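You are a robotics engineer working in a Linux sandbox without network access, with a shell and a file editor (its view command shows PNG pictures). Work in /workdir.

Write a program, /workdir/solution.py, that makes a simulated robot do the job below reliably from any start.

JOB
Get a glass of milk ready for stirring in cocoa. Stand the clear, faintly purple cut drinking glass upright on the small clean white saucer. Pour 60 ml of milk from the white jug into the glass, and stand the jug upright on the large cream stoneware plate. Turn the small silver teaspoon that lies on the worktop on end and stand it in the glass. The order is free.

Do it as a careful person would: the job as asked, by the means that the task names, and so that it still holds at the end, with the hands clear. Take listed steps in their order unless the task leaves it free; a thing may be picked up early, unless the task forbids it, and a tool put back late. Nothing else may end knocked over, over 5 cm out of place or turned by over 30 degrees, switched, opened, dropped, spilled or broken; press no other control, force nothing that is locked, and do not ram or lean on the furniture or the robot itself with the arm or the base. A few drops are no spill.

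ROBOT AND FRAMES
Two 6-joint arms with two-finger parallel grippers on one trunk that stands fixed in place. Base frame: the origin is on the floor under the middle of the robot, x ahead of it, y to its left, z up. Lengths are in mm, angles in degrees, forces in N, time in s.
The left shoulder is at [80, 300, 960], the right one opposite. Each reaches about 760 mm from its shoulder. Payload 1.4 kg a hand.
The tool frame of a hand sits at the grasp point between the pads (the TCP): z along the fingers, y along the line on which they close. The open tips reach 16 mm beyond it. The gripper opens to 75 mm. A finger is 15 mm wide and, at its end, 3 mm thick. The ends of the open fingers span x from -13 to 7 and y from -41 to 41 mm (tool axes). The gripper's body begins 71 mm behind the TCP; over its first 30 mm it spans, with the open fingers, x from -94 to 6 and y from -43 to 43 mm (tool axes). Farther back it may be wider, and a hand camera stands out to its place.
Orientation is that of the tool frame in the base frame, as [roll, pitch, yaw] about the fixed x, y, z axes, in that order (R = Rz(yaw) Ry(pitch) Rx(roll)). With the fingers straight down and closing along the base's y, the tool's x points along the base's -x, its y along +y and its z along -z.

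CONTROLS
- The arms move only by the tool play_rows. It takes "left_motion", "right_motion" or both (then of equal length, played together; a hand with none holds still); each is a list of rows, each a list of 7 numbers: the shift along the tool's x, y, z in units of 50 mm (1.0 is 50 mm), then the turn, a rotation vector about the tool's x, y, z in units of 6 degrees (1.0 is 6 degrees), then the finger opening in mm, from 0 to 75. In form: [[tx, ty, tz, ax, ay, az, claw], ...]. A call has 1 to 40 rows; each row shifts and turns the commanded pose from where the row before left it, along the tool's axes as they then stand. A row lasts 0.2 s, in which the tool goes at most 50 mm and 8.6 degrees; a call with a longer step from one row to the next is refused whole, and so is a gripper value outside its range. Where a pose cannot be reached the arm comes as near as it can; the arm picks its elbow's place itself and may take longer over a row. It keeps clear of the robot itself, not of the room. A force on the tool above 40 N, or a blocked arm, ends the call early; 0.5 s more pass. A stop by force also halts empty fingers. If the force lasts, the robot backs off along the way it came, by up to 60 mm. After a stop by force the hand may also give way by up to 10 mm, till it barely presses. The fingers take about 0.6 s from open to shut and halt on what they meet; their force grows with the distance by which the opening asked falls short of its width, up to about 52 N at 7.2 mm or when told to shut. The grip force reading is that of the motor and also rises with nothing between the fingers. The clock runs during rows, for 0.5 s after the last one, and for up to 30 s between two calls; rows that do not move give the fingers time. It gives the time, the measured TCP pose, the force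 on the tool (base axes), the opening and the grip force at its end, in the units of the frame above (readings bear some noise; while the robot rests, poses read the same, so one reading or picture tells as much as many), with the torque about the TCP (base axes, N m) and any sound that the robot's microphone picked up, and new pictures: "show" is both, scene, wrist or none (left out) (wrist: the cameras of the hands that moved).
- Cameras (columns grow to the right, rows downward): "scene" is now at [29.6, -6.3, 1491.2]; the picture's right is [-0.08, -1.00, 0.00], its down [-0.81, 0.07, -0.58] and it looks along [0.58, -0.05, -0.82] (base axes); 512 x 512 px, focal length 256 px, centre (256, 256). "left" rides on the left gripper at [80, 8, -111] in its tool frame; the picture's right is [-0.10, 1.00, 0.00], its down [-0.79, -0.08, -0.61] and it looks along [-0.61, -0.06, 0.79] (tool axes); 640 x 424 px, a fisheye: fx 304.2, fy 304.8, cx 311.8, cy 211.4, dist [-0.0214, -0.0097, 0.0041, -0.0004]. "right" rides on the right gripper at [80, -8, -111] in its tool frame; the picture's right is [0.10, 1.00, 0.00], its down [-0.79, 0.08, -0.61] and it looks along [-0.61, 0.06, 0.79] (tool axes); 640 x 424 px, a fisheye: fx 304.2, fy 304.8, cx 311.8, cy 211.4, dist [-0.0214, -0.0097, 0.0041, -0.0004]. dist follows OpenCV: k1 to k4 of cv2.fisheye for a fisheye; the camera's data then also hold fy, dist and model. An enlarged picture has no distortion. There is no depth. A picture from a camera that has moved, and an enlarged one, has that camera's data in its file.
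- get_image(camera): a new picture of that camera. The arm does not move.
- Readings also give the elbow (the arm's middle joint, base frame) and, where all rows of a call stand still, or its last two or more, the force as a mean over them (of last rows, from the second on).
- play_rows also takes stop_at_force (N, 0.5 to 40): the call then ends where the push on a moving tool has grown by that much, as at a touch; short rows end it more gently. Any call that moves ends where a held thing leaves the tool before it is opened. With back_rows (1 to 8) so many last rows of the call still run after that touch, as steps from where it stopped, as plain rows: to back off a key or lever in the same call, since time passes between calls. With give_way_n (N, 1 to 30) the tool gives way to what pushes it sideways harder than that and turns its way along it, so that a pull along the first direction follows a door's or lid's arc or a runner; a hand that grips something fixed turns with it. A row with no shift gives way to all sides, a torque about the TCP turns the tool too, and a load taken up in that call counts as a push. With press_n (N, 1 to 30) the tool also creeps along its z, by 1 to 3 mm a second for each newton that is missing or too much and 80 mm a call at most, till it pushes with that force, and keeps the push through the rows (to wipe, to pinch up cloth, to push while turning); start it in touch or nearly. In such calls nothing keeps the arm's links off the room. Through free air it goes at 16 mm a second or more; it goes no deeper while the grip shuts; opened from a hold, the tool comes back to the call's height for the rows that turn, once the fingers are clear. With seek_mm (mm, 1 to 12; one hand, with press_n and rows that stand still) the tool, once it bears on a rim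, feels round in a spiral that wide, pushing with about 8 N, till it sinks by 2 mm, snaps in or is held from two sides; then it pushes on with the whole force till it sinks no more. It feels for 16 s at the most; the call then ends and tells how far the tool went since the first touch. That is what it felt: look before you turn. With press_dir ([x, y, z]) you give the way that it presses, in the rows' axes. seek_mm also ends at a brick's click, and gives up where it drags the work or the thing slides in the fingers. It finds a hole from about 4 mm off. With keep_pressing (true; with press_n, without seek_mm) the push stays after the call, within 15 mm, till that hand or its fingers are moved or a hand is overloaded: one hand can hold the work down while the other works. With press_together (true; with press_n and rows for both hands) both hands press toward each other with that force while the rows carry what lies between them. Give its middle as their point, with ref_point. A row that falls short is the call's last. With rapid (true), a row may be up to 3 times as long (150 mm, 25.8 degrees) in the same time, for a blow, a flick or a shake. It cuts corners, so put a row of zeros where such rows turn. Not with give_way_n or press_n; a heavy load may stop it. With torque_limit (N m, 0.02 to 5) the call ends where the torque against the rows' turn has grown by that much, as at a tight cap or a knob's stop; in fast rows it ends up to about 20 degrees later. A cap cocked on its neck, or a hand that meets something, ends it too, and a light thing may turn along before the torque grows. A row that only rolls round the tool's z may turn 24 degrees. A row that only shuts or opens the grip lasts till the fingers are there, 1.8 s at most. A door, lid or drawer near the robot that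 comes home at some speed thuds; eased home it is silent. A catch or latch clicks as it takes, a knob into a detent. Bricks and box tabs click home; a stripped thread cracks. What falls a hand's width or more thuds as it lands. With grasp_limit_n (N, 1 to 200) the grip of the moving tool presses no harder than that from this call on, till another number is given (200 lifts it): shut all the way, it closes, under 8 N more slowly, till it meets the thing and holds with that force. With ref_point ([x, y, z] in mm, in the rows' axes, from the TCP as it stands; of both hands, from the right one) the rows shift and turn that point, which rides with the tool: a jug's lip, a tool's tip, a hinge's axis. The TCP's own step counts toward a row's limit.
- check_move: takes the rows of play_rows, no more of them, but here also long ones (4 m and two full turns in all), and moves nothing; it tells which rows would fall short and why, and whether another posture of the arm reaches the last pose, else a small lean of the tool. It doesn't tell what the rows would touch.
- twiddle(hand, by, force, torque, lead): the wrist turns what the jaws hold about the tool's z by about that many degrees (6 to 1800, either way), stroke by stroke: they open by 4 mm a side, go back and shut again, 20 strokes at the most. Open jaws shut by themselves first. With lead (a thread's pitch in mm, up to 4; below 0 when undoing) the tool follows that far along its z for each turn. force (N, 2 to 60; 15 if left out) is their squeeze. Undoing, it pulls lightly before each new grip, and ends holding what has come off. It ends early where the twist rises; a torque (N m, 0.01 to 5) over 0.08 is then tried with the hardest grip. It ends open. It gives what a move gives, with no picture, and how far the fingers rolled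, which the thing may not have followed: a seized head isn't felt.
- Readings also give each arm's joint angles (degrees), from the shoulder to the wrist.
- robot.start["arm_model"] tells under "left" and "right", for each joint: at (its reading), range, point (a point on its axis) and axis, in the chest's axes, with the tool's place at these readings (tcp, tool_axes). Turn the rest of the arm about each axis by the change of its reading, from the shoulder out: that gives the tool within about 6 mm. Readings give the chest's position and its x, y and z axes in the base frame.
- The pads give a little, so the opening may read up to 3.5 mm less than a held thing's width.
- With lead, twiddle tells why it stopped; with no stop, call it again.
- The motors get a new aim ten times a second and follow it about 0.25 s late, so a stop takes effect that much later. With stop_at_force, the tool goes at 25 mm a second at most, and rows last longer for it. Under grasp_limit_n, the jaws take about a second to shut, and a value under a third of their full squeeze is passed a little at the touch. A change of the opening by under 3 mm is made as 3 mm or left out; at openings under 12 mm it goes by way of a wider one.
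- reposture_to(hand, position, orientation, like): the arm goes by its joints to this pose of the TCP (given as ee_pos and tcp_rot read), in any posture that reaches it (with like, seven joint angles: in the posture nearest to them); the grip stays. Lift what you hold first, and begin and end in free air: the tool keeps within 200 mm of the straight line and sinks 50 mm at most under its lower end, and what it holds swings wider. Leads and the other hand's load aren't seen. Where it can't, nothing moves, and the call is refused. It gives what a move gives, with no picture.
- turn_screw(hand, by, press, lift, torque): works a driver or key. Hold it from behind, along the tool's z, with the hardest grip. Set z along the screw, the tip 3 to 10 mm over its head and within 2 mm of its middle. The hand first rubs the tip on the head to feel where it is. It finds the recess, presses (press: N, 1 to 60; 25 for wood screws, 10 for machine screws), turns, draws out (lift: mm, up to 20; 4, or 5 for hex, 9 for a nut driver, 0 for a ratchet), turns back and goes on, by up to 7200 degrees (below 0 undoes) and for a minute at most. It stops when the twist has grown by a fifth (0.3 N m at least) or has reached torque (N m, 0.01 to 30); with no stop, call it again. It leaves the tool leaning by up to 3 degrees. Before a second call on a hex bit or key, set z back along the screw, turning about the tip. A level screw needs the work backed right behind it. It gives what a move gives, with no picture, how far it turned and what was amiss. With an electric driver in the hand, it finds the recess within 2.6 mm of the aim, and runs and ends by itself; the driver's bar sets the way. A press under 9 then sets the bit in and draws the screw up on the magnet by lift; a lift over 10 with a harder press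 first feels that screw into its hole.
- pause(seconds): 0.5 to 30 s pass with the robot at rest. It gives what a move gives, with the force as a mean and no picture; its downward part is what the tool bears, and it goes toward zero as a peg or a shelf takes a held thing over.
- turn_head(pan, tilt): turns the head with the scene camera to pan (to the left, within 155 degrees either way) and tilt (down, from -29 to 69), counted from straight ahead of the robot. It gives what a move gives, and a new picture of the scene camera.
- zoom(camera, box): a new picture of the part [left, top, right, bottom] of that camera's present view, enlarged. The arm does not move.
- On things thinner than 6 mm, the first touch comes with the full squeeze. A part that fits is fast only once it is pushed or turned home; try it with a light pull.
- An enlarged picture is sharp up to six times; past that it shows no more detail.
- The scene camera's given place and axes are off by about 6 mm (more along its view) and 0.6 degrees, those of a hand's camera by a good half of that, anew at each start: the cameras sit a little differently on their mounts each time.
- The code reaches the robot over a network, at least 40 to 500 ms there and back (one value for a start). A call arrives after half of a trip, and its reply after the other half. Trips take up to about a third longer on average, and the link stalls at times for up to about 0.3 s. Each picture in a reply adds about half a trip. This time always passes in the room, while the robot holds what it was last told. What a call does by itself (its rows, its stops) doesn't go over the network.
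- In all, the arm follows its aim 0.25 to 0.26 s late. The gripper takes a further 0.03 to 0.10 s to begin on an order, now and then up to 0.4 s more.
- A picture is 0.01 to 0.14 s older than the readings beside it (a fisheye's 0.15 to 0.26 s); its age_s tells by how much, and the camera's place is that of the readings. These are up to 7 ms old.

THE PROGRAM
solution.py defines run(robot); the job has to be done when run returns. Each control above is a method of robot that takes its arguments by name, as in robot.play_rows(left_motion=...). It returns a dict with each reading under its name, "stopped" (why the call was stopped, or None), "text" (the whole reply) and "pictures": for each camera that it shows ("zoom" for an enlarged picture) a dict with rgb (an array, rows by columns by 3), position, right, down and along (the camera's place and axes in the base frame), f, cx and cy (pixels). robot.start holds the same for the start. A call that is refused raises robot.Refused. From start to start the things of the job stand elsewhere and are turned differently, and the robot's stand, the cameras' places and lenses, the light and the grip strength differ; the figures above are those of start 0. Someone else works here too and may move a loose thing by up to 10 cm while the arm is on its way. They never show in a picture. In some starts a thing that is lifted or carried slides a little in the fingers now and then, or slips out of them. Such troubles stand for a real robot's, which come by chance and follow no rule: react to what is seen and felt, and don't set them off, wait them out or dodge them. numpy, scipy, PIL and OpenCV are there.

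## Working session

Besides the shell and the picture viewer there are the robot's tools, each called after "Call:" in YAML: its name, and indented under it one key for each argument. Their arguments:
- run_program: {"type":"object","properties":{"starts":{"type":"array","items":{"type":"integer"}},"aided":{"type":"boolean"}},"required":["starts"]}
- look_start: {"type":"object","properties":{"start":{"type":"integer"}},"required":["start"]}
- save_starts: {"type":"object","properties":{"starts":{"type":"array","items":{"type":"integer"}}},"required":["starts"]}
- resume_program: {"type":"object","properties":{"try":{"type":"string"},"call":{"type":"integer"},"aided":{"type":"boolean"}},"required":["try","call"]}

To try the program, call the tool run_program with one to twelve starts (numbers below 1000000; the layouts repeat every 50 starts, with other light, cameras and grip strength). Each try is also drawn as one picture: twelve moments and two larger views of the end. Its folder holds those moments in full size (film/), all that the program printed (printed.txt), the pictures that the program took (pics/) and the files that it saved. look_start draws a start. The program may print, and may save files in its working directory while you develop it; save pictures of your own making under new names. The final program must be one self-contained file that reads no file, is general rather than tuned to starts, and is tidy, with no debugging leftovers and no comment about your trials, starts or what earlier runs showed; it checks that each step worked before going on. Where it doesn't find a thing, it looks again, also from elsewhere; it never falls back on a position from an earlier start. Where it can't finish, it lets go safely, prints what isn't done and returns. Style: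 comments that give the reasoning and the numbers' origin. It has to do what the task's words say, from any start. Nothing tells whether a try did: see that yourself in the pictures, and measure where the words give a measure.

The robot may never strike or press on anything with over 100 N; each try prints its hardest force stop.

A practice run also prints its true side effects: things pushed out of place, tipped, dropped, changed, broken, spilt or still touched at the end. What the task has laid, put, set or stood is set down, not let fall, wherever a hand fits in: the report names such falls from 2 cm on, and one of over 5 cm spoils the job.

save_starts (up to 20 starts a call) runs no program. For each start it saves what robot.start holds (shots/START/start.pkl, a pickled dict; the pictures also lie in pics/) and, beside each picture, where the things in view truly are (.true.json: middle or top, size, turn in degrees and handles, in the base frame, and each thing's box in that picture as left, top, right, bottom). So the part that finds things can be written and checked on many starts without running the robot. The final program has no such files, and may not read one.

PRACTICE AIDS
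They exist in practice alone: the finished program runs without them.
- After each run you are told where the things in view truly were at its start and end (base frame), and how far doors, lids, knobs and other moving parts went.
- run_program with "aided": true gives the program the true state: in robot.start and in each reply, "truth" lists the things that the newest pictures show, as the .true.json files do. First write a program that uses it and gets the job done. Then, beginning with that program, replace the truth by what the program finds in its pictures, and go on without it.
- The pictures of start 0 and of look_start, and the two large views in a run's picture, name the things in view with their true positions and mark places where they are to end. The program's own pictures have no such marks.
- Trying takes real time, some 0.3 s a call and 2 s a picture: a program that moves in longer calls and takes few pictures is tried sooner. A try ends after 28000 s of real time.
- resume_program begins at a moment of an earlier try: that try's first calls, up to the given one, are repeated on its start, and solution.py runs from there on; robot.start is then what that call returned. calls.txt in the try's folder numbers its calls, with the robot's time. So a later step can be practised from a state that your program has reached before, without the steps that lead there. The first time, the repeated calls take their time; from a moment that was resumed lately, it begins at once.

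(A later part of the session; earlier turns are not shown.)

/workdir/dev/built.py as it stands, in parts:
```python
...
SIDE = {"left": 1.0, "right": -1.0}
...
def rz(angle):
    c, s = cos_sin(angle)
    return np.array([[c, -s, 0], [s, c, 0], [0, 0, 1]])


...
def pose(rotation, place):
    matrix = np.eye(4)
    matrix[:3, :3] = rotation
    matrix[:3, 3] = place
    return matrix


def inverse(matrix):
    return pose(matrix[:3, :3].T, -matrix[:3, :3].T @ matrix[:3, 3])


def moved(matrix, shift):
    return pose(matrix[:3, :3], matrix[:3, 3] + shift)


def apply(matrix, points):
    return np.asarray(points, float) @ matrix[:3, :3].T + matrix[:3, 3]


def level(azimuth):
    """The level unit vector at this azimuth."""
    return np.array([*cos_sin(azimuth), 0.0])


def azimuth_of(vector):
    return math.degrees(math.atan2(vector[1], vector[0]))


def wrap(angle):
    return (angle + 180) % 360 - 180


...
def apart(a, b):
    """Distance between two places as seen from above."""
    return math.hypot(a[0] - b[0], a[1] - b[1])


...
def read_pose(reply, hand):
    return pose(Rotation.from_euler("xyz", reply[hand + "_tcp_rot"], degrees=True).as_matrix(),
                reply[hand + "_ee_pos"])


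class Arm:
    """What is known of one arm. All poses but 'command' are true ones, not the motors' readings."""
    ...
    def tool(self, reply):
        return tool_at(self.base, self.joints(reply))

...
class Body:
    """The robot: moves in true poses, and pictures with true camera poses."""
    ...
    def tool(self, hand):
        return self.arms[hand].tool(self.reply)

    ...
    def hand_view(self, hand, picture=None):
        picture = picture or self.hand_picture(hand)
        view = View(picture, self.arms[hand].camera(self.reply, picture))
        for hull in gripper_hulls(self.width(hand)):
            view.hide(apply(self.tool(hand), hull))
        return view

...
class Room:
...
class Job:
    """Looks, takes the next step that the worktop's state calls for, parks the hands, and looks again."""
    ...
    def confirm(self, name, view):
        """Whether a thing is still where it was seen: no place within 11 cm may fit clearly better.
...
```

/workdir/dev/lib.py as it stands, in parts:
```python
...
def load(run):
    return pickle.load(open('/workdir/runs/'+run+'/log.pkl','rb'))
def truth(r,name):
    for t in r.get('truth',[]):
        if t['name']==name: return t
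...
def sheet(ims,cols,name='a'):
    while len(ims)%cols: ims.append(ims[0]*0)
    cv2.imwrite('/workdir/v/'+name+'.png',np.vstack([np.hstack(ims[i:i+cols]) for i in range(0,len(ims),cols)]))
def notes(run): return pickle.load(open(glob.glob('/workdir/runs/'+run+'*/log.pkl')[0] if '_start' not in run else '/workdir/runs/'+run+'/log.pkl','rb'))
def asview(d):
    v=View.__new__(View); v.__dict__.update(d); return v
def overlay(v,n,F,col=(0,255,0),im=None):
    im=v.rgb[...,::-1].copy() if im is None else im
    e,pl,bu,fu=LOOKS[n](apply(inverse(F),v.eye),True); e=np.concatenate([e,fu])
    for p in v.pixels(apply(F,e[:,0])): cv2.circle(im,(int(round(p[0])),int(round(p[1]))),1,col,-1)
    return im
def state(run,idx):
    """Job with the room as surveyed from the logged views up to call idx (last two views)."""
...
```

View /workdir/runs/027_start52/film.png

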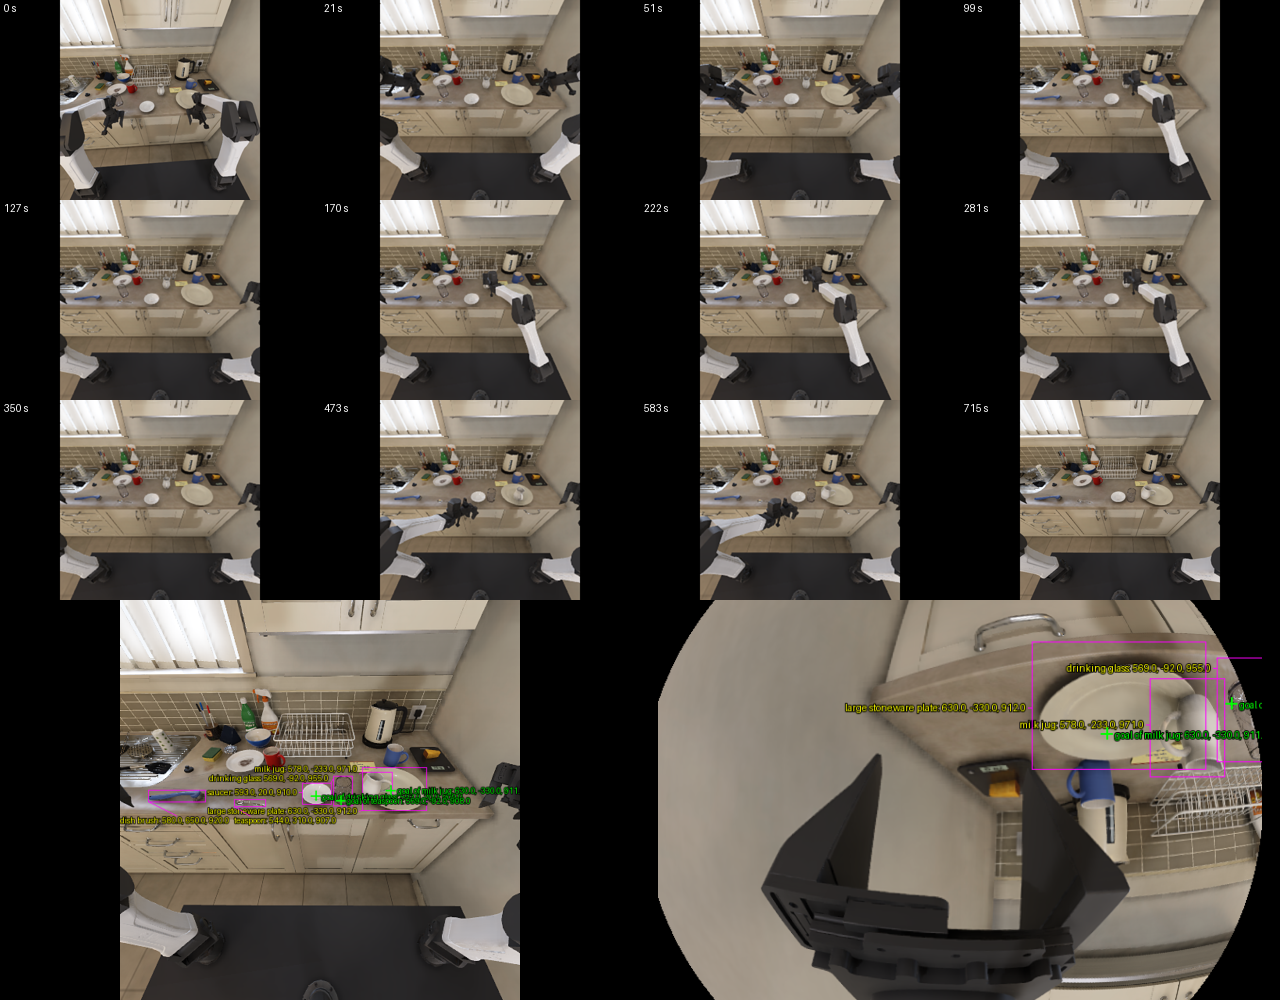

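```bash
cd /workdir; grep -E '^[0-9]+ t' runs/027_start52/notes.txt | grep -v -E "find (plate|saucer|spoon)" | cut -c1-130 | awk '$1>=255' | head -70; cd dev; cat > t50.py <<'EOF'
from lib import *
run=sys.argv[1]; h=sys.argv[4] if len(sys.argv)>4 else 'right'; nm=sys.argv[5] if len(sys.argv)>5 else 'milk jug'
L,N=notes(run)
for i in range(int(sys.argv[2]),int(sys.argv[3])):
    n,k,r=L[i]
    if h+'_ee_pos' not in r: continue
    t={x['name']:x for x in r.get('truth') or []}
    j=t.get(nm)
    print(i,n[:4],len(k.get(h+'_motion',[])),np.round(r[h+'_ee_pos']).astype(int),np.round(r[h+'_joint angles']).astype(int),np.round(r[h+'_contact_force']).astype(int),r[h+'_grip_width'],r['stopped'] and r['stopped'][:40] or '', j and (np.round(j['centre']).astype(int).tolist(),j['tilt']))
EOF
python t50.py 027_start52 33 52
```

```text
255 t492 leg 63.4 [0.3 0.2 4. ]
256 t494 leg 63.4 [-1.3 -0.   4. ]
257 t496 leg 63.4 [-3.5 -0.3 -2.5]
261 t499 confirm glass 0.54 [569. -93. 901.] err [-0.  -1.1  1.2]  moved [-1.2 -0.5] rival 0.54
263 t499 wall 8.537736462515939e-07 63.4
263 t499 milk 0.0
270 t512 wall 48.0 62.1
270 t512 milk 0.0
273 t518 wall 52.0 61.0
273 t518 milk 0.0
274 t522 TROUBLE the jug has slid in the fingers
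274 t522 == recover
275 t524 off right 19 2.8
275 t524 leg 61.0 [-8.2  0.6 17.6]
276 t525 off right 32 4.2
277 t527 off right 35 5.2
278 t528 off right 21 3.4
294 t545 at set jug right [-0.1  1.4  0.8] 0.8 w 60.9
303 t560 find glass 0.61 [569. -92. 900.] err [0.5 0.  0. ]  
303 t560 find jug 0.51 [ 610. -229.  900.] err [ 27.5 -15.9 -12. ] -10 TILT 8 
303 t560 == pour jug right 0.0 [ 603. -203.  925.]
307 t580 confirm jug 0.19 [ 607. -226.  916.] err [ 24.4 -12.1   4.1] -20 TILT 8 moved [4.5 0.1] rival 0.33
307 t580 TROUBLE the jug is not where it was seen
307 t580 == recover
314 t590 find glass 0.60 [570. -92. 900.] err [1.1 0.  0. ]  
314 t590 find jug 0.57 [ 601. -225.  908.] err [ 19.3 -11.8  -4. ] -9 TILT 8 
314 t590 == pour jug right 0.0 [ 603. -203.  925.]
319 t609 confirm jug 0.15 [ 604. -223.  915.] err [22.1 -9.5  3.4] -17 TILT 8 moved [2.9 2.4] rival 0.30
319 t609 TROUBLE the jug is not where it was seen
319 t609 == recover
326 t620 find glass 0.61 [570. -92. 900.] err [1.1 0.  0. ]  
326 t620 find jug 0.50 [ 601. -225.  908.] err [ 19.3 -11.8  -4. ] -9 TILT 8 
326 t620 == pour jug right 0.0 [ 603. -203.  925.]
332 t642 confirm jug 0.15 [ 603. -221.  916.] err [21.1 -7.4  3.8] -14 TILT 8 moved [1.8 4.5] rival 0.32
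332 t642 TROUBLE the jug is not where it was seen
332 t642 == recover
339 t653 find glass 0.61 [570. -92. 900.] err [1.1 0.  0. ]  
339 t653 find jug 0.44 [ 601. -225.  908.] err [ 19.3 -11.8  -4. ] -9 TILT 8 
339 t653 == look_around
340 t666 find jug 0.00 [0. 0. 0.] err [-582.2  213.4 -912. ] -78 TILT 8 
340 t666 find jug 0.00 [0. 0. 0.] err [-582.2  213.4 -912. ] -78 TILT 8 
341 t672 find jug 0.00 [0. 0. 0.] err [-582.2  213.4 -912. ] -78 TILT 8 
341 t672 find jug 0.31 [606. 144. 900.] err [ 23.6 357.8 -12. ] 123 TILT 8 
342 t678 find jug 0.18 [710. 174. 900.] err [127.4 387.5 -12. ] -133 TILT 8 
342 t678 find jug 0.36 [ 604. -204.  900.] err [ 21.5   9.2 -12. ] -38 TILT 8 
343 t686 TROUBLE the jug is not to be seen
343 t686 == recover
346 t686 find glass 0.61 [569. -92. 900.] err [0.5 0.  0. ]  
346 t686 find jug 0.32 [ 610. -230.  900.] err [ 28.1 -16.2 -12. ] -10 TILT 8 
346 t686 == look_around
347 t698 find jug 0.00 [0. 0. 0.] err [-582.2  213.4 -912. ] -78 TILT 8 
347 t698 find jug 0.00 [0. 0. 0.] err [-582.2  213.4 -912. ] -78 TILT 8 
348 t703 find jug 0.00 [0. 0. 0.] err [-582.2  213.4 -912. ] -78 TILT 8 
348 t703 find jug 0.26 [590. 128. 900.] err [  8.3 341.9 -12. ] -82 TILT 8 
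349 t708 find jug 0.19 [709. 175. 900.] err [126.6 388.5 -12. ] -132 TILT 8 
349 t708 find jug 0.38 [ 600. -206.  900.] err [ 18.    7.1 -12. ] -35 TILT 8 
350 t715 TROUBLE the jug is not to be seen
350 t715 == recover
350 t715 end real 2814 cpu 169
33 play 1 [712 -77 987] [18 49  0 64 -8 87 -2] [-6 -2  0] 75.0  ([732, -56, 950], 0)
34 play 1 [712 -77 986] [18 49  0 64 -8 87 -2] [-4  0  0] 75.0  ([732, -56, 950], 0)
35 play 4 [751 -62 973] [18 65  0 36  5 87 -2] [-3 -1  0] 75.0  ([732, -56, 950], 0)
36 play 1 [753 -62 974] [19 65  0 37  3 88 -2] [3 0 0] 75.0  ([732, -56, 950], 0)
37 play 2 [753 -62 975] [18 66  0 36  4 88 -2] [-4 -1  0] 60.9  ([731, -56, 950], 1)
38 play 4 [753 -62 980] [19 66  0 35  5 88 -2] [ 5  3 -3] 60.9  ([730, -56, 953], 1)
39 play 1 [754 -63 981] [18 68  0 30  9 88 -2] [ 7  3 -4] 60.9  ([732, -56, 965], 1)
40 play 5 [ 676  -82 1040] [ 19  36   0  82 -22  88  -2] [1 0 0] 60.8  ([636, -84, 950], 2)
41 play 2 [ 665  -86 1002] [ 19  36   0  85 -18  88  -2] [-10  -5  -4] 60.8  ([645, -81, 971], 2)
42 play 2 [ 666  -85 1006] [ 19  36   0  84 -18  88  -2] [-11  -4  -4] 60.8  ([650, -79, 983], 3)
43 play 5 [744 -65 986] [19 61  0 43  2 88 -2] [-7 -2 -4] 60.8  ([727, -54, 976], 3)
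44 play 1 [757 -62 978] [18 72  0 20 14 88 -2] [-6 -1 -3] 60.8  ([746, -49, 977], 2)
45 play 1 [ 756  -64 1005] [18 65  0 32  6 88 -2] [11  4 -1] 60.8  ([735, -56, 996], 5)
46 play 1 [752 -65 987] [18 65  0 33  7 88 -2] [-15  -5  -4] 60.8  ([728, -58, 961], 1)
47 play 1 [754 -65 992] [18 65  0 33  6 88 -2] [ 9  3 -3] 60.8  ([729, -58, 959], 1)
48 play 3 [751 -65 980] [18 64  0 38  4 88 -2] [-9 -2 -4] 60.8  ([729, -58, 954], 1)
49 play 3 [751 -66 974] [18 64  0 38  3 88 -2] [-10  -4   0] 60.8  ([729, -58, 950], 1)
50 play 2 [752 -66 971] [18 65  0 38  3 88 -2] [-2 -2  1] 74.8  ([729, -58, 950], 0)
51 play 10 [656 -99 978] [ 18  36   0  88 -16  88  -2] [7 2 0] 74.8  ([729, -58, 950], 0)
```

```bash
cd /workdir/dev; python t50.py 027_start52 262 300; ls ../runs/027_start52/pics | tail -60 | tr '\n' ' '
```

```text
264 play 7 [ 594 -179 1029] [ 10  46   0  34  68  69 -51] [-1 -1 -6] 63.4  ([588, -204, 1006], 21)
265 play 7 [ 584 -150 1054] [ 20  43   0  35  67  92 -55] [ 1  0 -3] 62.1  ([585, -178, 1052], 40)
266 play 1 [ 584 -150 1053] [ 20  43   0  35  67  92 -55] [-2 -1 -5] 62.1  ([585, -178, 1050], 40)
267 play 2 [ 584 -150 1052] [ 22  42   0  38  65  96 -56] [7 2 1] 62.1  ([586, -178, 1051], 44)
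268 play 3 [ 584 -150 1050] [ 23  41   0  41  63  99 -58] [6 3 1] 62.1  ([586, -178, 1052], 48)
269 paus 0 [ 584 -150 1049] [ 23  41   0  41  63  99 -58] [4 1 0] 62.1  ([586, -178, 1052], 48)
271 play 3 [ 585 -150 1047] [ 24  40   0  45  60 103 -60] [ 4  1 -1] 61.0  ([588, -180, 1051], 50)
272 paus 0 [ 585 -150 1047] [ 24  40   0  45  60 103 -60] [5 1 0] 61.0  ([587, -180, 1051], 50)
274 play 14 [ 605 -204 1004] [  1  50   0  36  64  48 -47] [-1  0 -2] 61.0  ([602, -220, 977], 4)
275 play 8 [ 596 -202 1051] [  1  54   0  16  77  48 -46] [-3  0 -2] 61.0  ([601, -220, 1018], 4)
276 play 1 [ 594 -203 1005] [  1  59   0  17  79  48 -47] [ 2  0 -4] 61.0  ([599, -220, 979], 4)
277 play 7 [ 578 -204 1064] [  1  52   0  18  80  48 -47] [-5  0 -4] 61.0  ([582, -221, 1042], 4)
278 play 1 [ 578 -204 1039] [  1  52   0  21  79  48 -47] [ 9 -1 -2] 61.0  ([581, -221, 1028], 4)
279 play 1 [ 580 -203 1060] [  1  45   0  31  72  48 -47] [ 5 -1  0] 61.0  ([576, -221, 1031], 5)
280 play 1 [ 577 -204 1055] [  1  44   0  35  70  48 -47] [-4 -1 -4] 61.0  ([574, -221, 1027], 5)
281 play 1 [ 578 -204 1051] [  1  43   0  37  69  48 -47] [-1  0 -2] 61.0  ([576, -221, 1024], 5)
282 play 1 [ 578 -204 1047] [  1  43   0  39  67  48 -47] [ 6 -1  1] 61.0  ([577, -221, 1020], 5)
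283 play 1 [ 578 -204 1039] [  1  42   0  41  66  48 -47] [1 0 0] 61.0  ([577, -221, 1013], 4)
284 play 1 [ 579 -204 1035] [  1  42   0  43  65  48 -47] [ 1 -1 -1] 61.0  ([578, -221, 1008], 4)
285 play 1 [ 579 -203 1025] [  1  42   0  46  63  48 -47] [ 2  0 -3] 61.0  ([578, -221, 998], 4)
286 play 1 [ 580 -203 1019] [  1  41   0  48  61  48 -47] [ 1  0 -2] 61.0  ([579, -221, 993], 4)
287 play 1 [ 580 -203 1014] [  1  41   0  49  60  48 -47] [10 -2  2] 61.0  ([579, -221, 987], 4)
288 play 1 [ 579 -204 1006] [  1  41   0  51  58  48 -47] [ 6 -1  0] 61.0  ([578, -221, 980], 4)
289 play 1 [ 580 -203 1002] [  1  41   0  52  57  48 -47] [ 5 -1 -1] 61.0  ([579, -221, 976], 4)
290 play 1 [ 581 -203 1001] [  1  40   0  53  56  48 -47] [ 6 -2  0] 61.0  ([580, -221, 975], 4)
291 play 1 [ 581 -203 1001] [  1  40   0  54  55  48 -46] [ 7 -2  2] 61.0  ([580, -221, 975], 4)
292 play 1 [ 581 -203 1001] [  1  39   0  56  54  48 -46] [ 7 -1  4] 61.0  ([581, -221, 975], 5)
293 play 3 [ 581 -203 1001] [  1  40   0  53  56  48 -46] [-2  0 -4] 60.9  ([580, -221, 975], 4)
294 play 2 [ 580 -203 1000] [  1  40   0  54  56  48 -46] [ 6 -1  7] 60.9  ([580, -221, 975], 4)
295 play 2 [ 580 -204  997] [  1  40   0  55  55  48 -46] [ 1 -1  2] 75.0  ([583, -222, 973], 5)
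296 play 10 [ 537 -273 1061] [ -8  38   0  42  79  44 -58] [-8  4 -5] 74.9  ([578, -233, 971], 8)
297 play 15 [ 336 -461 1106] [-31  -3   0  81  71  88  -3] [ 2 -1  3] 74.9  ([578, -233, 971], 8)
298 repo 0 [ 335 -462 1106] [-31  -3   0  81  71  88  -2] [ 1  0 -1] 74.9  ([578, -233, 971], 8)
299 play 0 [ 335 -463 1106] [-31  -3   0  81  71  88  -2] [ 1  0 -1] 74.9  ([578, -233, 971], 8)
341_zoom.json 341_zoom.png 342_zoom.json 342_zoom.png 343_zoom.json 343_zoom.png 347_right.json 347_right.png 353_zoom.json 353_zoom.png 354_zoom.json 354_zoom.png 355_zoom.json 355_zoom.png 360_right.json 360_right.png 366_zoom.json 366_zoom.png 367_zoom.json 367_zoom.png 368_zoom.json 368_zoom.png 374_right.json 374_right.png 380_zoom.json 380_zoom.png 381_zoom.json 381_zoom.png 382_zoom.json 382_zoom.png 383_left.json 383_left.png 383_right.json 383_right.png 384_left.json 384_left.png 384_right.json 384_right.png 385_left.json 385_left.png 385_right.json 385_right.png 387_zoom.json 387_zoom.png 388_zoom.json 388_zoom.png 390_zoom.json 390_zoom.png 391_left.json 391_left.png 391_right.json 391_right.png 392_left.json 392_left.png 392_right.json 392_right.png 393_left.json 393_left.png 393_right.json 393_right.png 
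```

```bash
cd /workdir/dev; grep -E '^[0-9]+ t' ../runs/027_start4/notes.txt | grep -E "wall|milk" | cut -c1-60 | paste - - ; awk '$1>=120 && $1<=160' ../runs/027_start9/notes.txt | grep -v -E "find (plate|saucer|spoon)| leg " | cut -c1-130 | head -20;  grep -B8 "not in the fingers" ../runs/027_start9/notes.txt | cut -c1-130; ls ../runs/027_start4/pics/*left.json | tail -5; cat $(ls ../runs/027_start4/pics/*left.json | tail -1); head -5 ../runs/027_start4/calls.txt
```

```text
77 t151 wall 8.537736462515939e-07 62.9	77 t151 milk 0.0
86 t164 wall 48.0 62.9	86 t164 milk 0.0
89 t169 wall 52.0 62.9	89 t169 milk 0.0
92 t174 wall 56.0 62.9	92 t174 milk 0.0
95 t178 wall 59.99999999999999 62.9	95 t178 milk 0.0
98 t183 wall 64.0 62.9	98 t183 milk 0.0
101 t188 wall 68.0 62.9	101 t188 milk 30.7
104 t192 wall 72.0 62.9	104 t192 milk 45.9
107 t197 wall 74.68666666666667 62.9	107 t197 milk 57.7
110 t201 wall 75.39999999999999 62.9	110 t201 milk 60.3
113 t205 wall 75.9 62.9	113 t205 milk 63.3
115 t210 wall 8.537736462515939e-07 62.9	115 t210 milk 65.1
122 t261 confirm jug 0.65 [ 576. -324.  907.] err [-0.1 -0.7 -0.5] -1 moved [ 1.9 -2.4] rival 0.65
124 t264 confirm jug 0.58 [ 575. -325.  907.] err [-0.6 -1.4 -0.6] -2 moved [-0.1 -0.4] rival 0.58
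129 t270 at grip jug right [-0.8  0.2  2. ] 0.3 w 74.8
130 t271 gripped 61.9 77.0
131 t271 confirm glass 0.79 [440. -64. 900.] err [-1.8  1.3 -0.2]  moved [-0.2  0. ] rival 0.79
136 t278 confirm glass 0.82 [439. -64. 899.] err [-2.7  0.9 -0.6]  moved [-0.9 -0.5] rival 0.82
138 t278 wall 1.4787793334710982e-06 61.9
138 t278 milk 0.0
144 t289 wall 48.0 61.9
144 t289 milk 0.0
147 t294 wall 52.0 61.9
147 t294 milk 0.0
150 t298 wall 56.0 61.9
150 t298 milk 0.0
153 t303 wall 59.99999999999999 61.6
153 t303 milk 0.0
156 t308 wall 64.0 61.6
156 t308 milk 0.0
159 t312 wall 68.0 61.6
159 t312 milk 0.0
94 t208 find spoon 0.56 [427. 197. 900.] err [-0.5  1.8  0. ] -4 
94 t208 == pour jug right 0.0 [ 476. -174.  925.]
98 t223 confirm jug 0.65 [ 527. -320.  909.] err [-1.7  1.3  1.2] -0 moved [ 0.5 -0.7] rival 0.65
100 t225 confirm jug 0.62 [ 528. -322.  907.] err [ 0.  -0.7 -0.7] 0 moved [ 1.8 -2. ] rival 0.62
105 t231 off right 30 5.2
106 t231 off right 28 5.1
106 t231 at grip jug right [12.6 -4.5 24.8] 5.1 w 75.0
107 t233 off right 15 2.4
107 t233 TROUBLE the jug is not in the fingers
../runs/027_start4/pics/094_left.json
../runs/027_start4/pics/161_left.json
../runs/027_start4/pics/179_left.json
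../runs/027_start4/pics/203_left.json
../runs/027_start4/pics/205_left.json
{"position": [241.6, 89.9, 1025.2], "right": [0.0242, 0.9988, 0.0423], "down": [-0.098, -0.0398, 0.9944], "along": [0.9949, -0.0282, 0.0969], "f": 304.2, "cx": 311.8, "cy": 211.4, "fy": 304.8, "dist": [-0.0214, -0.0097, 0.0041, -0.0004], "model": "fisheye", "age_s": 0.219}1 1.4 s play_rows
2 4.1 s play_rows
3 5.0 s reposture_to
4 5.8 s reposture_to
5 7.0 s turn_head
```

```bash
cd /workdir/dev; python t50.py 027_start9 96 112; cat > t55.py <<'EOF'
from lib import *
for d in sorted(glob.glob('../runs/02[4-7]_start*')):
    run=d.split('/')[-1]
    try: L,N=notes(run)
    except Exception: continue
    w=[(a[0],N[j+1][2][0] if j+1<len(N) and N[j+1][1]=='milk' else None) for j,(i,kind,a,k) in enumerate(N) if kind=='wall']
    print(run[:3],run[9:].ljust(3),' '.join('%.1f:%s'%(t,m) for t,m in w if m not in ('0.0',)))
EOF
python t55.py
```

```text
96 play 0 [ 323 -472 1120] [-33  -8   0  84  68  90  -2] [ 1 -1  1] 75.0  ([512, -333, 958], 0)
97 play 8 [ 438 -312 1056] [ -1 -12   0 111  29  94   3] [ 2 -1  2] 75.0  ([512, -333, 958], 0)
99 play 4 [ 471 -315 1024] [ -1  -4   0 112  21  94   3] [-2  1 -1] 75.0  ([512, -333, 958], 0)
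101 play 2 [ 491 -319 1019] [ -2  -1   0 110  18  93   2] [-5  0  0] 75.0  ([522, -333, 958], 0)
102 play 1 [ 491 -319 1019] [ -2  -1   0 110  18  93   2] [-4  1  0] 75.0  ([522, -333, 958], 0)
103 play 1 [ 491 -320 1019] [ -2  -1   0 110  18  93   2] [-3  2  2] 75.0  ([522, -333, 958], 0)
104 play 1 [ 492 -320 1018] [ -2   0   0 110  18  93   2] [-5  1  0] 75.0  ([522, -333, 958], 0)
105 play 4 [ 536 -325 1016] [ -2   6   0 106  10  93   2] [-5  1  4] 75.0  ([560, -330, 958], 3)
106 play 1 [ 536 -326 1014] [ -2   7   0 107  10  93   2] [-3  0  8] 75.0  ([560, -331, 959], 4)
107 play 2 [ 520 -322  974] [ -2   9   0 108  13  92   2] [-2  1  0] 0.0  ([568, -342, 958], 0)
108 play 2 [ 518 -322  970] [ -2   9   0 108  14  92   2] [0 0 0] 74.8  ([568, -342, 958], 0)
109 play 10 [ 435 -315 1045] [ -1 -11   0 111  31  93   3] [ 4 -2  2] 74.8  ([568, -342, 958], 0)
110 play 8 [ 325 -471 1119] [-33  -8   0  84  68  90  -2] [-2  2 -5] 74.8  ([568, -342, 958], 0)
111 repo 0 [ 325 -472 1120] [-33  -8   0  84  68  90  -2] [-1  3 -5] 74.8  ([568, -342, 958], 0)
024 0   68.0:34.4 72.0:52.2 73.6:55.5 74.7:61.8 0.0:60.3
024 10  68.0:42.2 71.3:55.9 72.3:58.5 72.9:66.2 0.0:62.9
024 19  68.0:35.2 72.0:54.4 73.3:58.8 73.8:57.7 74.5:64.0 0.0:59.9
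024 24  72.0:39.2 75.8:52.9 77.3:58.8 77.8:61.1 0.0:58.1
024 29  
024 3   72.0:26.6 76.0:42.9 79.2:50.7 81.1:58.1 81.7:61.4 0.0:62.5
024 32  68.0:26.3 72.0:41.8 75.4:52.5 76.9:None 0.0:55.9 45.0:55.9 46.0:56.2 47.0:55.9 48.0:56.2 49.0:56.2 49.9:55.9 51.0:56.2 51.9:56.2 52.9:55.9 53.9:55.9 54.9:55.9 56.0:55.9 57.0:55.9 58.0:56.2 59.0:55.9 60.0:55.9 61.0:56.2 62.0:56.2 62.9:56.2 63.9:56.2 64.8:56.2 65.8:56.2 66.8:55.9 67.8:56.2 68.7:55.9 69.8:56.2 70.7:56.2 71.7:56.2 72.6:56.2 73.6:56.2 74.6:56.2 75.5:56.2 76.5:56.2 77.4:55.9 78.5:55.9 79.5:57.0 80.3:58.1 81.0:59.2 81.5:59.9 82.0:61.4 0.0:61.1
024 8   72.0:39.6 75.7:52.2 77.4:55.9 78.4:61.4 0.0:58.8
025 14  72.0:38.5 75.9:52.9 77.4:61.4 0.0:62.2
025 18  68.0:32.6 72.0:49.6 74.1:56.6 75.0:58.8 75.5:61.8 0.0:60.7
025 19  68.0:37.0 72.0:52.5 73.6:61.1 0.0:58.8
025 2   68.0:24.1 72.0:46.3 74.6:55.9 75.6:57.4 76.4:62.9 0.0:60.3
025 24  72.0:31.1 0.0:33.3 48.0:33.3 52.0:33.3 56.0:33.3 60.0:33.3 64.0:33.3 68.0:33.3 72.0:44.8 74.9:54.4 76.1:58.1 76.8:59.9 77.3:61.1 0.0:57.0
025 29  
025 3   72.0:32.9 76.0:46.3 78.6:54.8 79.8:58.5 80.4:62.5 0.0:59.6
025 32  72.0:36.6 76.0:49.6 78.1:54.0 79.4:61.8 0.0:57.7
025 39  72.0:36.3 76.0:44.8 78.9:53.3 80.3:54.8 81.5:61.4 0.0:57.0 82.4:57.7 83.1:58.8 83.6:60.7 84.1:61.1 0.0:61.1
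025 58  68.0:41.1 71.5:52.9 73.0:63.6 0.0:60.7
025 6   68.0:24.4 72.0:40.3 75.6:54.0 76.9:58.1 77.6:62.9 0.0:62.9
025 7   68.0:26.3 72.0:38.1 76.0:55.1 77.1:58.8 77.7:57.4 78.4:64.0 0.0:60.3
026 1   68.0:24.4 72.0:38.5 75.9:52.2 77.6:58.5 78.1:61.1 0.0:59.2
026 11  
026 13  68.0:32.9 72.0:47.0 74.5:56.6 75.4:62.2 0.0:60.7
026 16  72.0:34.4 76.0:48.1 78.3:58.1 79.0:60.7 79.5:65.9 0.0:62.5
026 20  68.0:31.8 72.0:49.6 74.1:55.9 75.1:60.7 75.6:61.8 0.0:60.3
026 25  72.0:42.6 75.2:52.9 76.8:57.7 77.5:60.7 78.0:63.3 0.0:61.4
026 28  68.0:30.3 72.0:47.0 74.5:54.4 75.8:58.8 76.3:61.8 0.0:59.2
026 32  72.0:37.0 76.0:52.5 77.6:54.0 78.9:62.2 0.0:57.7
026 36  72.0:47.0 74.5:46.3 77.1:54.4 78.4:58.5 79.0:57.4 79.8:64.4 0.0:59.9
026 37  72.0:30.7 76.0:43.7 79.1:52.2 80.7:54.8 81.9:61.4 0.0:58.5
026 79  72.0:30.0 76.0:42.6 79.2:52.5 80.8:56.6 81.7:57.7 82.4:59.6 82.9:63.6 0.0:59.9
026 9   72.0:30.7 76.0:43.7 79.1:52.9 80.6:56.2 81.5:60.7 82.0:62.9 0.0:58.8
027 11  
027 12  76.0:28.5 80.0:45.5 82.7:53.7 84.1:58.8 84.7:61.8 0.0:57.7
027 15  68.0:30.7 72.0:42.9 75.2:55.5 76.3:60.7 76.8:61.8 0.0:59.9
027 21  68.0:30.7 72.0:45.1 74.8:55.5 75.9:58.1 76.5:62.2 0.0:59.2
027 22  72.0:30.7 76.0:44.4 78.9:53.7 80.3:57.4 81.1:63.3 0.0:59.2
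027 23  72.0:26.3 76.0:41.8 79.4:51.4 81.1:55.9 82.1:56.6 83.0:56.6 83.9:59.6 84.4:61.8 0.0:61.1
027 26  68.0:30.7 72.0:48.8 74.2:58.1 74.8:64.0 0.0:59.9
027 34  
027 35  68.0:31.1 72.0:47.4 74.4:55.9 75.5:62.2 0.0:58.5
027 4   68.0:30.7 72.0:45.9 74.7:57.7 75.4:60.3 75.9:63.3 0.0:65.1
027 52  
027 9   72.0:27.8 76.0:42.9 79.2:52.5 80.8:55.9 81.8:62.2 0.0:59.6
```

```bash
cd /workdir/dev; cat > t56.py <<'EOF'
from lib import *
run='027_start9'
L,N=notes(run)
J=state(run,94)
ims=[]
for i,kind,a,k in N:
    if kind=='confirm' and a[0]=='jug' and 97<=i<=125:
        v=asview(k['view']); print(i,a[2][:3,3],azimuth_of(a[2][:3,0]),k['truth']); ims.append(overlay(v,'jug',a[2]))
sheet(ims,2)
arm=J.arms['right']
for i in (97,99,101,104,105,106,121,123,125,128,129):
    r=L[i][2]; t=truth(r,'milk jug'); y=wrap(t['yaw']+180); F=pose(rz(y),np.r_[np.array(t['centre'][:2])-20*level(t['yaw'])[:2],908])
    T=inverse(F)@arm.tool(r); print(i,T[:3,3],'%.0f'%azimuth_of(T[:3,2]),'%.0f'%np.degrees(np.arcsin(-T[2,2])),'in tool',apply(inverse(T),[0,0,74]),y)
EOF
python t56.py
```

```text
98 [ 526.68 -320.2   909.18] 34.5 (array([ 528.38, -321.53,  908.  ]), 35.0, 0)
100 [ 528.43 -322.19  907.35] 35.5 (array([ 528.38, -321.53,  908.  ]), 35.0, 0)
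122 [ 575.73 -324.3   907.46] 66.0 (array([ 575.81, -323.59,  908.  ]), 67.0, 0)
124 [ 575.17 -324.98  907.35] 65.5 (array([ 575.81, -323.59,  908.  ]), 67.0, 0)
97 [-66.65  57.4  142.78] -39 40 in tool [ -4.18  -2.89 111.54] 35.0
99 [-41.01  36.72 109.93] -39 41 in tool [-8.67 -2.55 65.11] 35.0
101 [-31.35  29.43 104.72] -48 39 in tool [-3.53  3.73 52.6 ] 44.0
104 [-30.49  28.44 104.32] -49 40 in tool [-3.12  4.34 51.28] 45.0
105 [-26.04  20.3  100.65] -66 35 in tool [ 5.16 15.7  39.08] 62.0
106 [-25.87  20.4   98.84] -67 35 in tool [ 3.58 15.77 37.97] 62.0
121 [-64.81  56.28 143.35] -39 40 in tool [ -2.33  -3.03 110.28] 67.0
123 [-39.6   31.84 113.31] -39 40 in tool [-2.93  0.16 64.18] 67.0
125 [-28.7   23.2  100.79] -39 40 in tool [-3.43 -0.09 45.47] 67.0
128 [-27.5   20.32 101.18] -39 40 in tool [-1.07  1.6  43.64] 67.0
129 [-1.68  0.81 76.05] -39 40 in tool [0.4  0.41 2.71] 67.0
```

View /workdir/v/a.png

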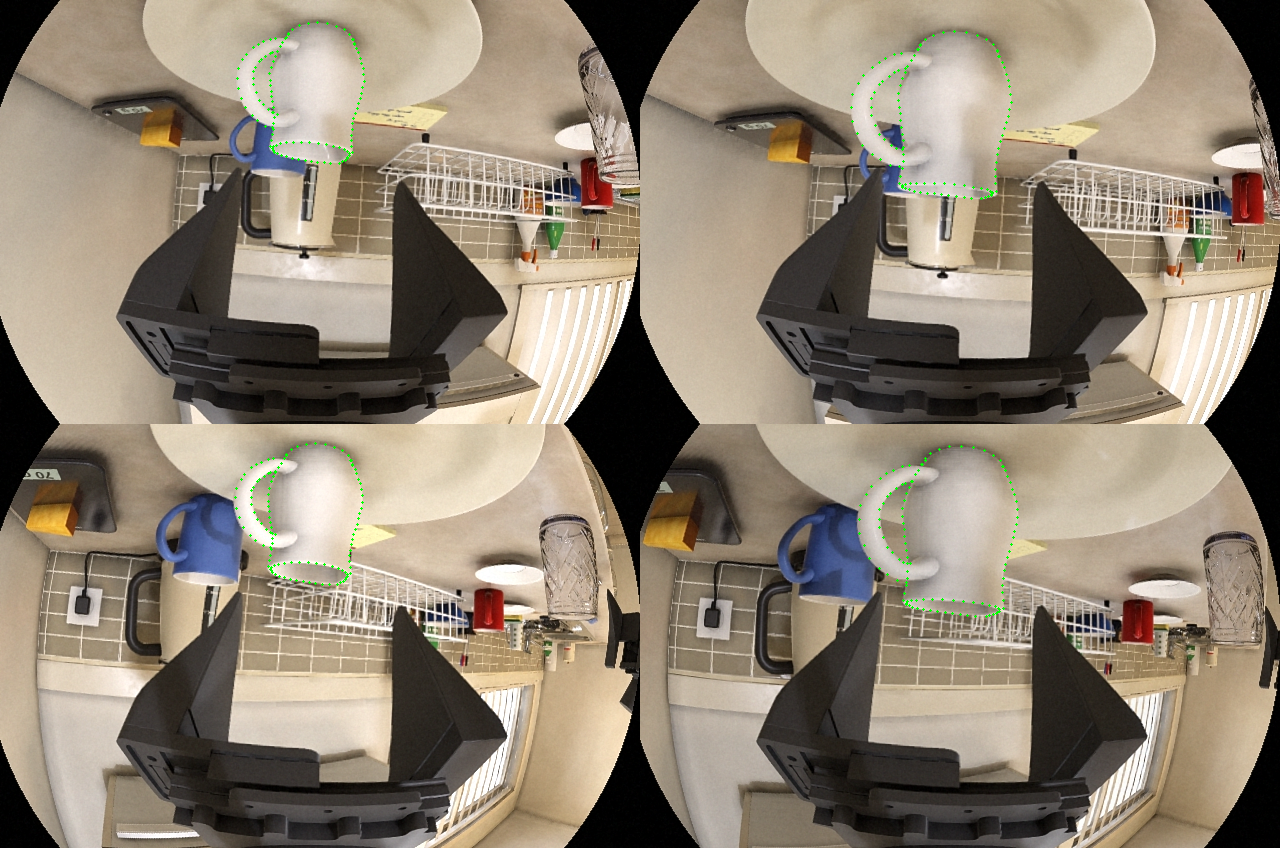

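```bash
cd /workdir/dev; cat > t57.py <<'EOF'
from lib import *
NM={'jug':'milk jug','glass':'drinking glass'}
rows=[]
for d in sorted(glob.glob('../runs/02[5-7]_start*')):
    run=d.split('/')[-1]
    try: L,N=notes(run)
    except Exception: continue
    arms={h:Arm(h,L[0][2]) for h in SIDE}
    for i,kind,a,k in N:
        if kind=='cal':
            for h,m in arms.items(): m.offset,m.bend,m.mount,m.base=k[h]
    for j,(i,kind,a,k) in enumerate(N):
        if kind=='at grip' and a[0] in NM:
            c=[n for n in N[:j] if n[1]=='confirm'][-1]; i0=c[0]-1
            t0,t1=truth(L[i0][2],NM[a[0]]),truth(L[i][2],NM[a[0]])
            if not t0 or not t1: continue
            F=c[2][2]; F=pose(F[:3,:3],[*F[:2,3],c[3]['was'][2,3]]); G=inverse(F)@a[3]
            e=apply(inverse(arms[a[1]].tool(L[i0][2])),a[3][:3,3])
            pour=a[0]=='jug' and abs(G[2,3]-74)<2
            rows.append((a[0]+'P'*pour,apart(t0['centre'],t1['centre']),abs(wrap(t0['yaw']-t1['yaw'])),e[0],e[1],run,i))
for nm in ('jugP','jug','glass'):
    R=[r for r in rows if r[0]==nm]; A=np.array([r[1:5] for r in R])
    print(nm,len(R),'x err at stop: mean %.1f sd %.1f min %.1f max %.1f'%(A[:,2].mean(),A[:,2].std(),A[:,2].min(),A[:,2].max()),'y sd %.1f max %.1f'%(A[:,3].std(),abs(A[:,3]).max()))
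    for r in R:
        if r[1]>1.5 or r[2]>1.5: print('   moved %.0f turn %.0f x %.1f y %.1f'%r[1:5],r[5:])
EOF
python t57.py
```

```text
Traceback (most recent call last):
  File "/workdir/dev/t57.py", line 20, in <module>
    rows.append((a[0]+'P'*pour,apart(t0['centre'],t1['centre']),abs(wrap(t0['yaw']-t1['yaw'])),e[0],e[1],run,i))
                      ~~~^~~~~
TypeError: can't multiply sequence by non-int of type 'numpy.bool'
```

```bash
cd /workdir/dev; sed -i "s/'P'\*pour/'P'*int(pour)/" t57.py; python t57.py
```

```text
jugP 62 x err at stop: mean -0.3 sd 2.2 min -7.6 max 3.9 y sd 1.6 max 7.4
   moved 4 turn 4 x -3.5 y -0.8 ('027_start12', 90)
   moved 48 turn 27 x -7.6 y -3.3 ('027_start9', 106)
jug 93 x err at stop: mean 0.6 sd 1.6 min -2.9 max 5.5 y sd 1.3 max 7.2
glass 77 x err at stop: mean -1.0 sd 2.1 min -8.5 max 4.4 y sd 1.7 max 6.2
```

```bash
cd /workdir/dev; cat > t58.py <<'EOF'
from lib import *
import json
S.NOTE=lambda *a,**k: LAST.update(score=a[2],found=a[3],rival=k.get('rival'))
LAST={}; ims=[]
runs=sorted(glob.glob('../runs/02[67]_start*'))[int(sys.argv[1])::2]
for d in runs:
    run=d.split('/')[-1]
    L,N=notes(run)
    idx=[i for i in range(len(L)-1) if L[i][0]=='get_image' and L[i+1][0]=='zoom' and L[i+1][1].get('camera')=='left']
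    if not idx: continue
    i=idx[0]
    r=next(L[j][2] for j in range(i,0,-1) if 'left_ee_pos' in L[j][2])
    b=Body.__new__(Body); b.arms={h:Arm(h,L[0][2]) for h in SIDE}; b.reply=r
    for _,kind,a,k in N:
        if kind=='cal':
            for h,m in b.arms.items(): m.offset,m.bend,m.mount,m.base=k[h]
    cam=apply(read_pose(r,'left'),[80,8,-111])
    f=min(glob.glob(d+'/pics/*left.json'),key=lambda f:np.linalg.norm(json.load(open(f))['position']-cam))
    p=json.load(open(f)); p['rgb']=cv2.imread(f[:-4]+'png')[...,::-1].copy()
    F=[a[2] for j,kind,a,k in N if kind=='confirm' and a[0]=='glass' and j<i][-1]; F=pose(np.eye(3),[*F[:2,3],900 if F[2,3]<905 else 900])
    o=[]
    for sh in [np.zeros(3)]+[dd*level(az+azimuth_of(F[:3,3]-cam)) for dd,az in((30,0),(30,180),(60,0),(60,180),(25,90),(60,-90),(100,45))]:
        J=Job.__new__(Job); J.room=Room(); J.room.things={'glass':moved(F,sh)}
        v=b.hand_view('left',p); ok=J.confirm('glass',v); o.append('%s%.2f/%.2f'%('+' if ok else '-',LAST['score'],LAST['rival']))
        if not sh.any(): ims.append(cv2.resize(overlay(v,'glass',LAST['found']),(320,212))); o.append(str((LAST['found']-F)[:3,3].round()))
    print(run[4:],*o,flush=True)
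sheet(ims,4,'a'+sys.argv[1])
EOF
python -c "import lib"; OMP_NUM_THREADS=1 python t58.py 0 > /tmp/o0 & OMP_NUM_THREADS=1 python t58.py 1 > /tmp/o1; wait; cat /tmp/o0 /tmp/o1
```

```text
start1 +0.46/0.46 [-2.  3.  1.] -0.35/0.46 -0.28/0.46 -0.35/0.46 -0.16/0.45 -0.22/0.45 -0.19/0.46 -0.29/0.45
start13 +0.60/0.60 [5. 2. 1.] -0.39/0.63 -0.38/0.61 -0.33/0.63 -0.20/0.60 -0.26/0.62 -0.17/0.62 -0.29/0.63
start20 +0.56/0.56 [4. 3. 0.] -0.39/0.56 -0.28/0.55 -0.29/0.56 -0.31/0.54 -0.12/0.56 -0.16/0.56 -0.21/0.56
start28 +0.49/0.49 [ 2.  3. -1.] +0.41/0.50 -0.22/0.49 -0.34/0.50 -0.17/0.48 -0.18/0.49 -0.13/0.47 -0.26/0.49
start36 +0.57/0.57 [ 6. -2.  0.] +0.54/0.57 -0.30/0.57 -0.34/0.56 -0.21/0.56 -0.24/0.57 -0.15/0.55 +0.47/0.57
start79 +0.50/0.50 [3. 2. 2.] +0.46/0.50 -0.25/0.48 -0.29/0.50 -0.24/0.48 -0.08/0.49 -0.13/0.50 -0.23/0.46
start15 +0.53/0.53 [6. 2. 0.] +0.47/0.54 -0.36/0.50 -0.33/0.54 -0.22/0.49 -0.24/0.52 -0.14/0.53 -0.29/0.54
start22 +0.56/0.56 [5. 5. 1.] +0.46/0.51 -0.31/0.54 -0.32/0.54 -0.20/0.53 -0.28/0.54 -0.18/0.56 -0.24/0.57
start26 +0.48/0.48 [1. 1. 4.] +0.40/0.43 -0.29/0.49 -0.33/0.47 -0.17/0.44 -0.15/0.50 -0.13/0.46 -0.26/0.50
start35 +0.54/0.54 [ 2.  2. -0.] +0.49/0.51 -0.35/0.52 -0.33/0.54 -0.27/0.52 -0.22/0.49 -0.19/0.54 -0.22/0.54
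start52 +0.45/0.45 [-0. -0.  2.] +0.40/0.45 -0.28/0.45 -0.32/0.46 -0.23/0.45 -0.18/0.46 -0.19/0.46 -0.31/0.46
start16 +0.47/0.47 [-10.   6.   0.] -0.32/0.48 -0.34/0.48 -0.26/0.47 -0.33/0.47 -0.16/0.47 -0.16/0.47 -0.25/0.48
start25 +0.59/0.59 [4. 3. 0.] -0.45/0.58 -0.30/0.58 -0.33/0.59 -0.32/0.56 -0.17/0.58 -0.20/0.57 -0.26/0.59
start32 +0.53/0.53 [12.  5. -1.] -0.37/0.52 -0.24/0.47 -0.34/0.52 -0.13/0.45 +0.53/0.53 -0.14/0.50 -0.23/0.49
start37 +0.55/0.55 [2. 1. 0.] +0.49/0.56 -0.32/0.53 -0.29/0.53 -0.18/0.53 -0.18/0.53 -0.11/0.55 -0.29/0.54
start9 +0.41/0.41 [13.  2. -0.] +0.33/0.41 -0.15/0.38 -0.25/0.41 -0.11/0.37 +0.41/0.41 -0.09/0.40 -0.17/0.46
start12 +0.42/0.47 [12.  5. -0.] +0.39/0.48 -0.22/0.46 -0.33/0.48 -0.15/0.45 +0.44/0.47 -0.14/0.48 -0.21/0.48
start21 +0.51/0.51 [3. 2. 1.] -0.42/0.52 -0.31/0.50 -0.33/0.53 -0.23/0.49 -0.18/0.51 -0.16/0.51 -0.32/0.52
start23 +0.62/0.62 [ 8.  3. -0.] -0.49/0.62 -0.30/0.59 -0.38/0.63 -0.19/0.58 -0.36/0.59 -0.16/0.59 -0.22/0.62
start4 +0.52/0.52 [2. 2. 1.] +0.47/0.53 -0.27/0.51 -0.34/0.53 -0.30/0.48 -0.26/0.52 -0.10/0.52 -0.36/0.52
start9 +0.39/0.39 [ 4.  2. -1.] +0.33/0.40 -0.20/0.35 +0.26/0.36 -0.19/0.34 -0.10/0.37 -0.13/0.39 -0.18/0.45
```

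```bash
cd /workdir; grep -E "find (glass|jug).*TILT" runs/0[12]*/notes.txt | grep -v "0.00 \[0" | cut -c6-140 | awk -F: '{c[$1]++; if (c[$1]<=3) print}'
```

```text
019_start0/notes.txt:162 t346 find jug 0.20 [ 531. -413.  908.] err [18.9 -4.7 33. ] -174 TILT 96 
019_start0/notes.txt:163 t361 find jug 0.04 [297. 249. 900.] err [-215.8  657.5   25. ] 34 TILT 96 
019_start0/notes.txt:163 t361 find jug 0.19 [ 417. -277.  900.] err [-95.8 130.7  25. ] -33 TILT 96 
019_start10/notes.txt:153 t300 find jug 0.20 [ 567. -378.  908.] err [20.8  0.  33. ] -114 TILT 96 
019_start10/notes.txt:154 t314 find jug 0.20 [340. 151. 900.] err [-206.9  529.3   25. ] -36 TILT 96 
019_start10/notes.txt:154 t314 find jug 0.20 [ 303. -131.  900.] err [-243.3  247.1   25. ] 124 TILT 96 
023_start0/notes.txt:457 t813 find jug 0.69 [ 542. -368.  908.] err [ 1.8 -1.4  7. ] -14 TILT 7 
023_start0/notes.txt:572 t1009 find jug 0.56 [ 552. -426.  900.] err [ 11.8 -10.9   1. ] -17 TILT 9 
023_start0/notes.txt:898 t1554 find jug 0.68 [ 547. -417.  908.] err [ 1.8 -0.3  6. ] -10 TILT 7 
023_start17/notes.txt:356 t594 find jug 0.31 [ 545. -311.  908.] err [ -76.1 -119.9   34. ] 130 TILT 96 
023_start17/notes.txt:357 t608 find jug 0.03 [689. 249. 900.] err [ 67.8 440.   26. ] -120 TILT 96 
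023_start17/notes.txt:357 t608 find jug 0.26 [ 446. -480.  900.] err [-174.9 -288.7   26. ] 178 TILT 96 
023_start19/notes.txt:354 t607 find jug 0.45 [ 621. -265.  908.] err [ 4.4 -4.1 13. ] -15 TILT 13 
023_start19/notes.txt:365 t631 find jug 0.46 [ 629. -272.  908.] err [ 12.4 -10.5  13. ] -25 TILT 13 
023_start29/notes.txt:383 t665 find jug 0.44 [ 539. -223.  908.] err [ 4.7 -4.1 14. ] 152 TILT 15 
023_start29/notes.txt:384 t678 find jug 0.18 [687. 297. 900.] err [152.1 515.8   6. ] -40 TILT 15 
023_start29/notes.txt:384 t678 find jug 0.22 [ 545. -208.  900.] err [10.3 10.6  6. ] -62 TILT 15 
023_start5/notes.txt:358 t749 find jug 0.60 [ 484. -323.  908.] err [ 7.1 -6.3  8. ] 0 TILT 9 
023_start5/notes.txt:454 t936 find jug 0.39 [ 489. -311.  908.] err [ 9.3 -5.5 13. ] -8 TILT 14 
023_start5/notes.txt:455 t953 find jug 0.19 [352. 460. 900.] err [-128.5  765.1    5. ] -154 TILT 14 
024_start19/notes.txt:352 t650 find glass 0.25 [376. 135. 900.] err [-253.6   82.4    2. ]  TILT 8 
024_start19/notes.txt:353 t662 find glass 0.03 [301. 460. 900.] err [-328.6  406.7    2. ]  TILT 8 
024_start19/notes.txt:353 t662 find glass 0.18 [342. -86. 900.] err [-288.3 -139.3    2. ]  TILT 8 
024_start29/notes.txt:47 t111 find jug 0.27 [310. 352. 900.] err [-248.7  637.7   13. ] 99 TILT 96 
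024_start29/notes.txt:48 t124 find jug 0.06 [685. 302. 900.] err [126.2 587.8  13. ] -95 TILT 96 
024_start29/notes.txt:48 t124 find jug 0.23 [ 583. -270.  900.] err [23.6 16.  13. ] 0 TILT 96 
027_start52/notes.txt:303 t560 find jug 0.51 [ 610. -229.  900.] err [ 27.5 -15.9 -12. ] -10 TILT 8 
027_start52/notes.txt:314 t590 find jug 0.57 [ 601. -225.  908.] err [ 19.3 -11.8  -4. ] -9 TILT 8 
027_start52/notes.txt:326 t620 find jug 0.50 [ 601. -225.  908.] err [ 19.3 -11.8  -4. ] -9 TILT 8 
```

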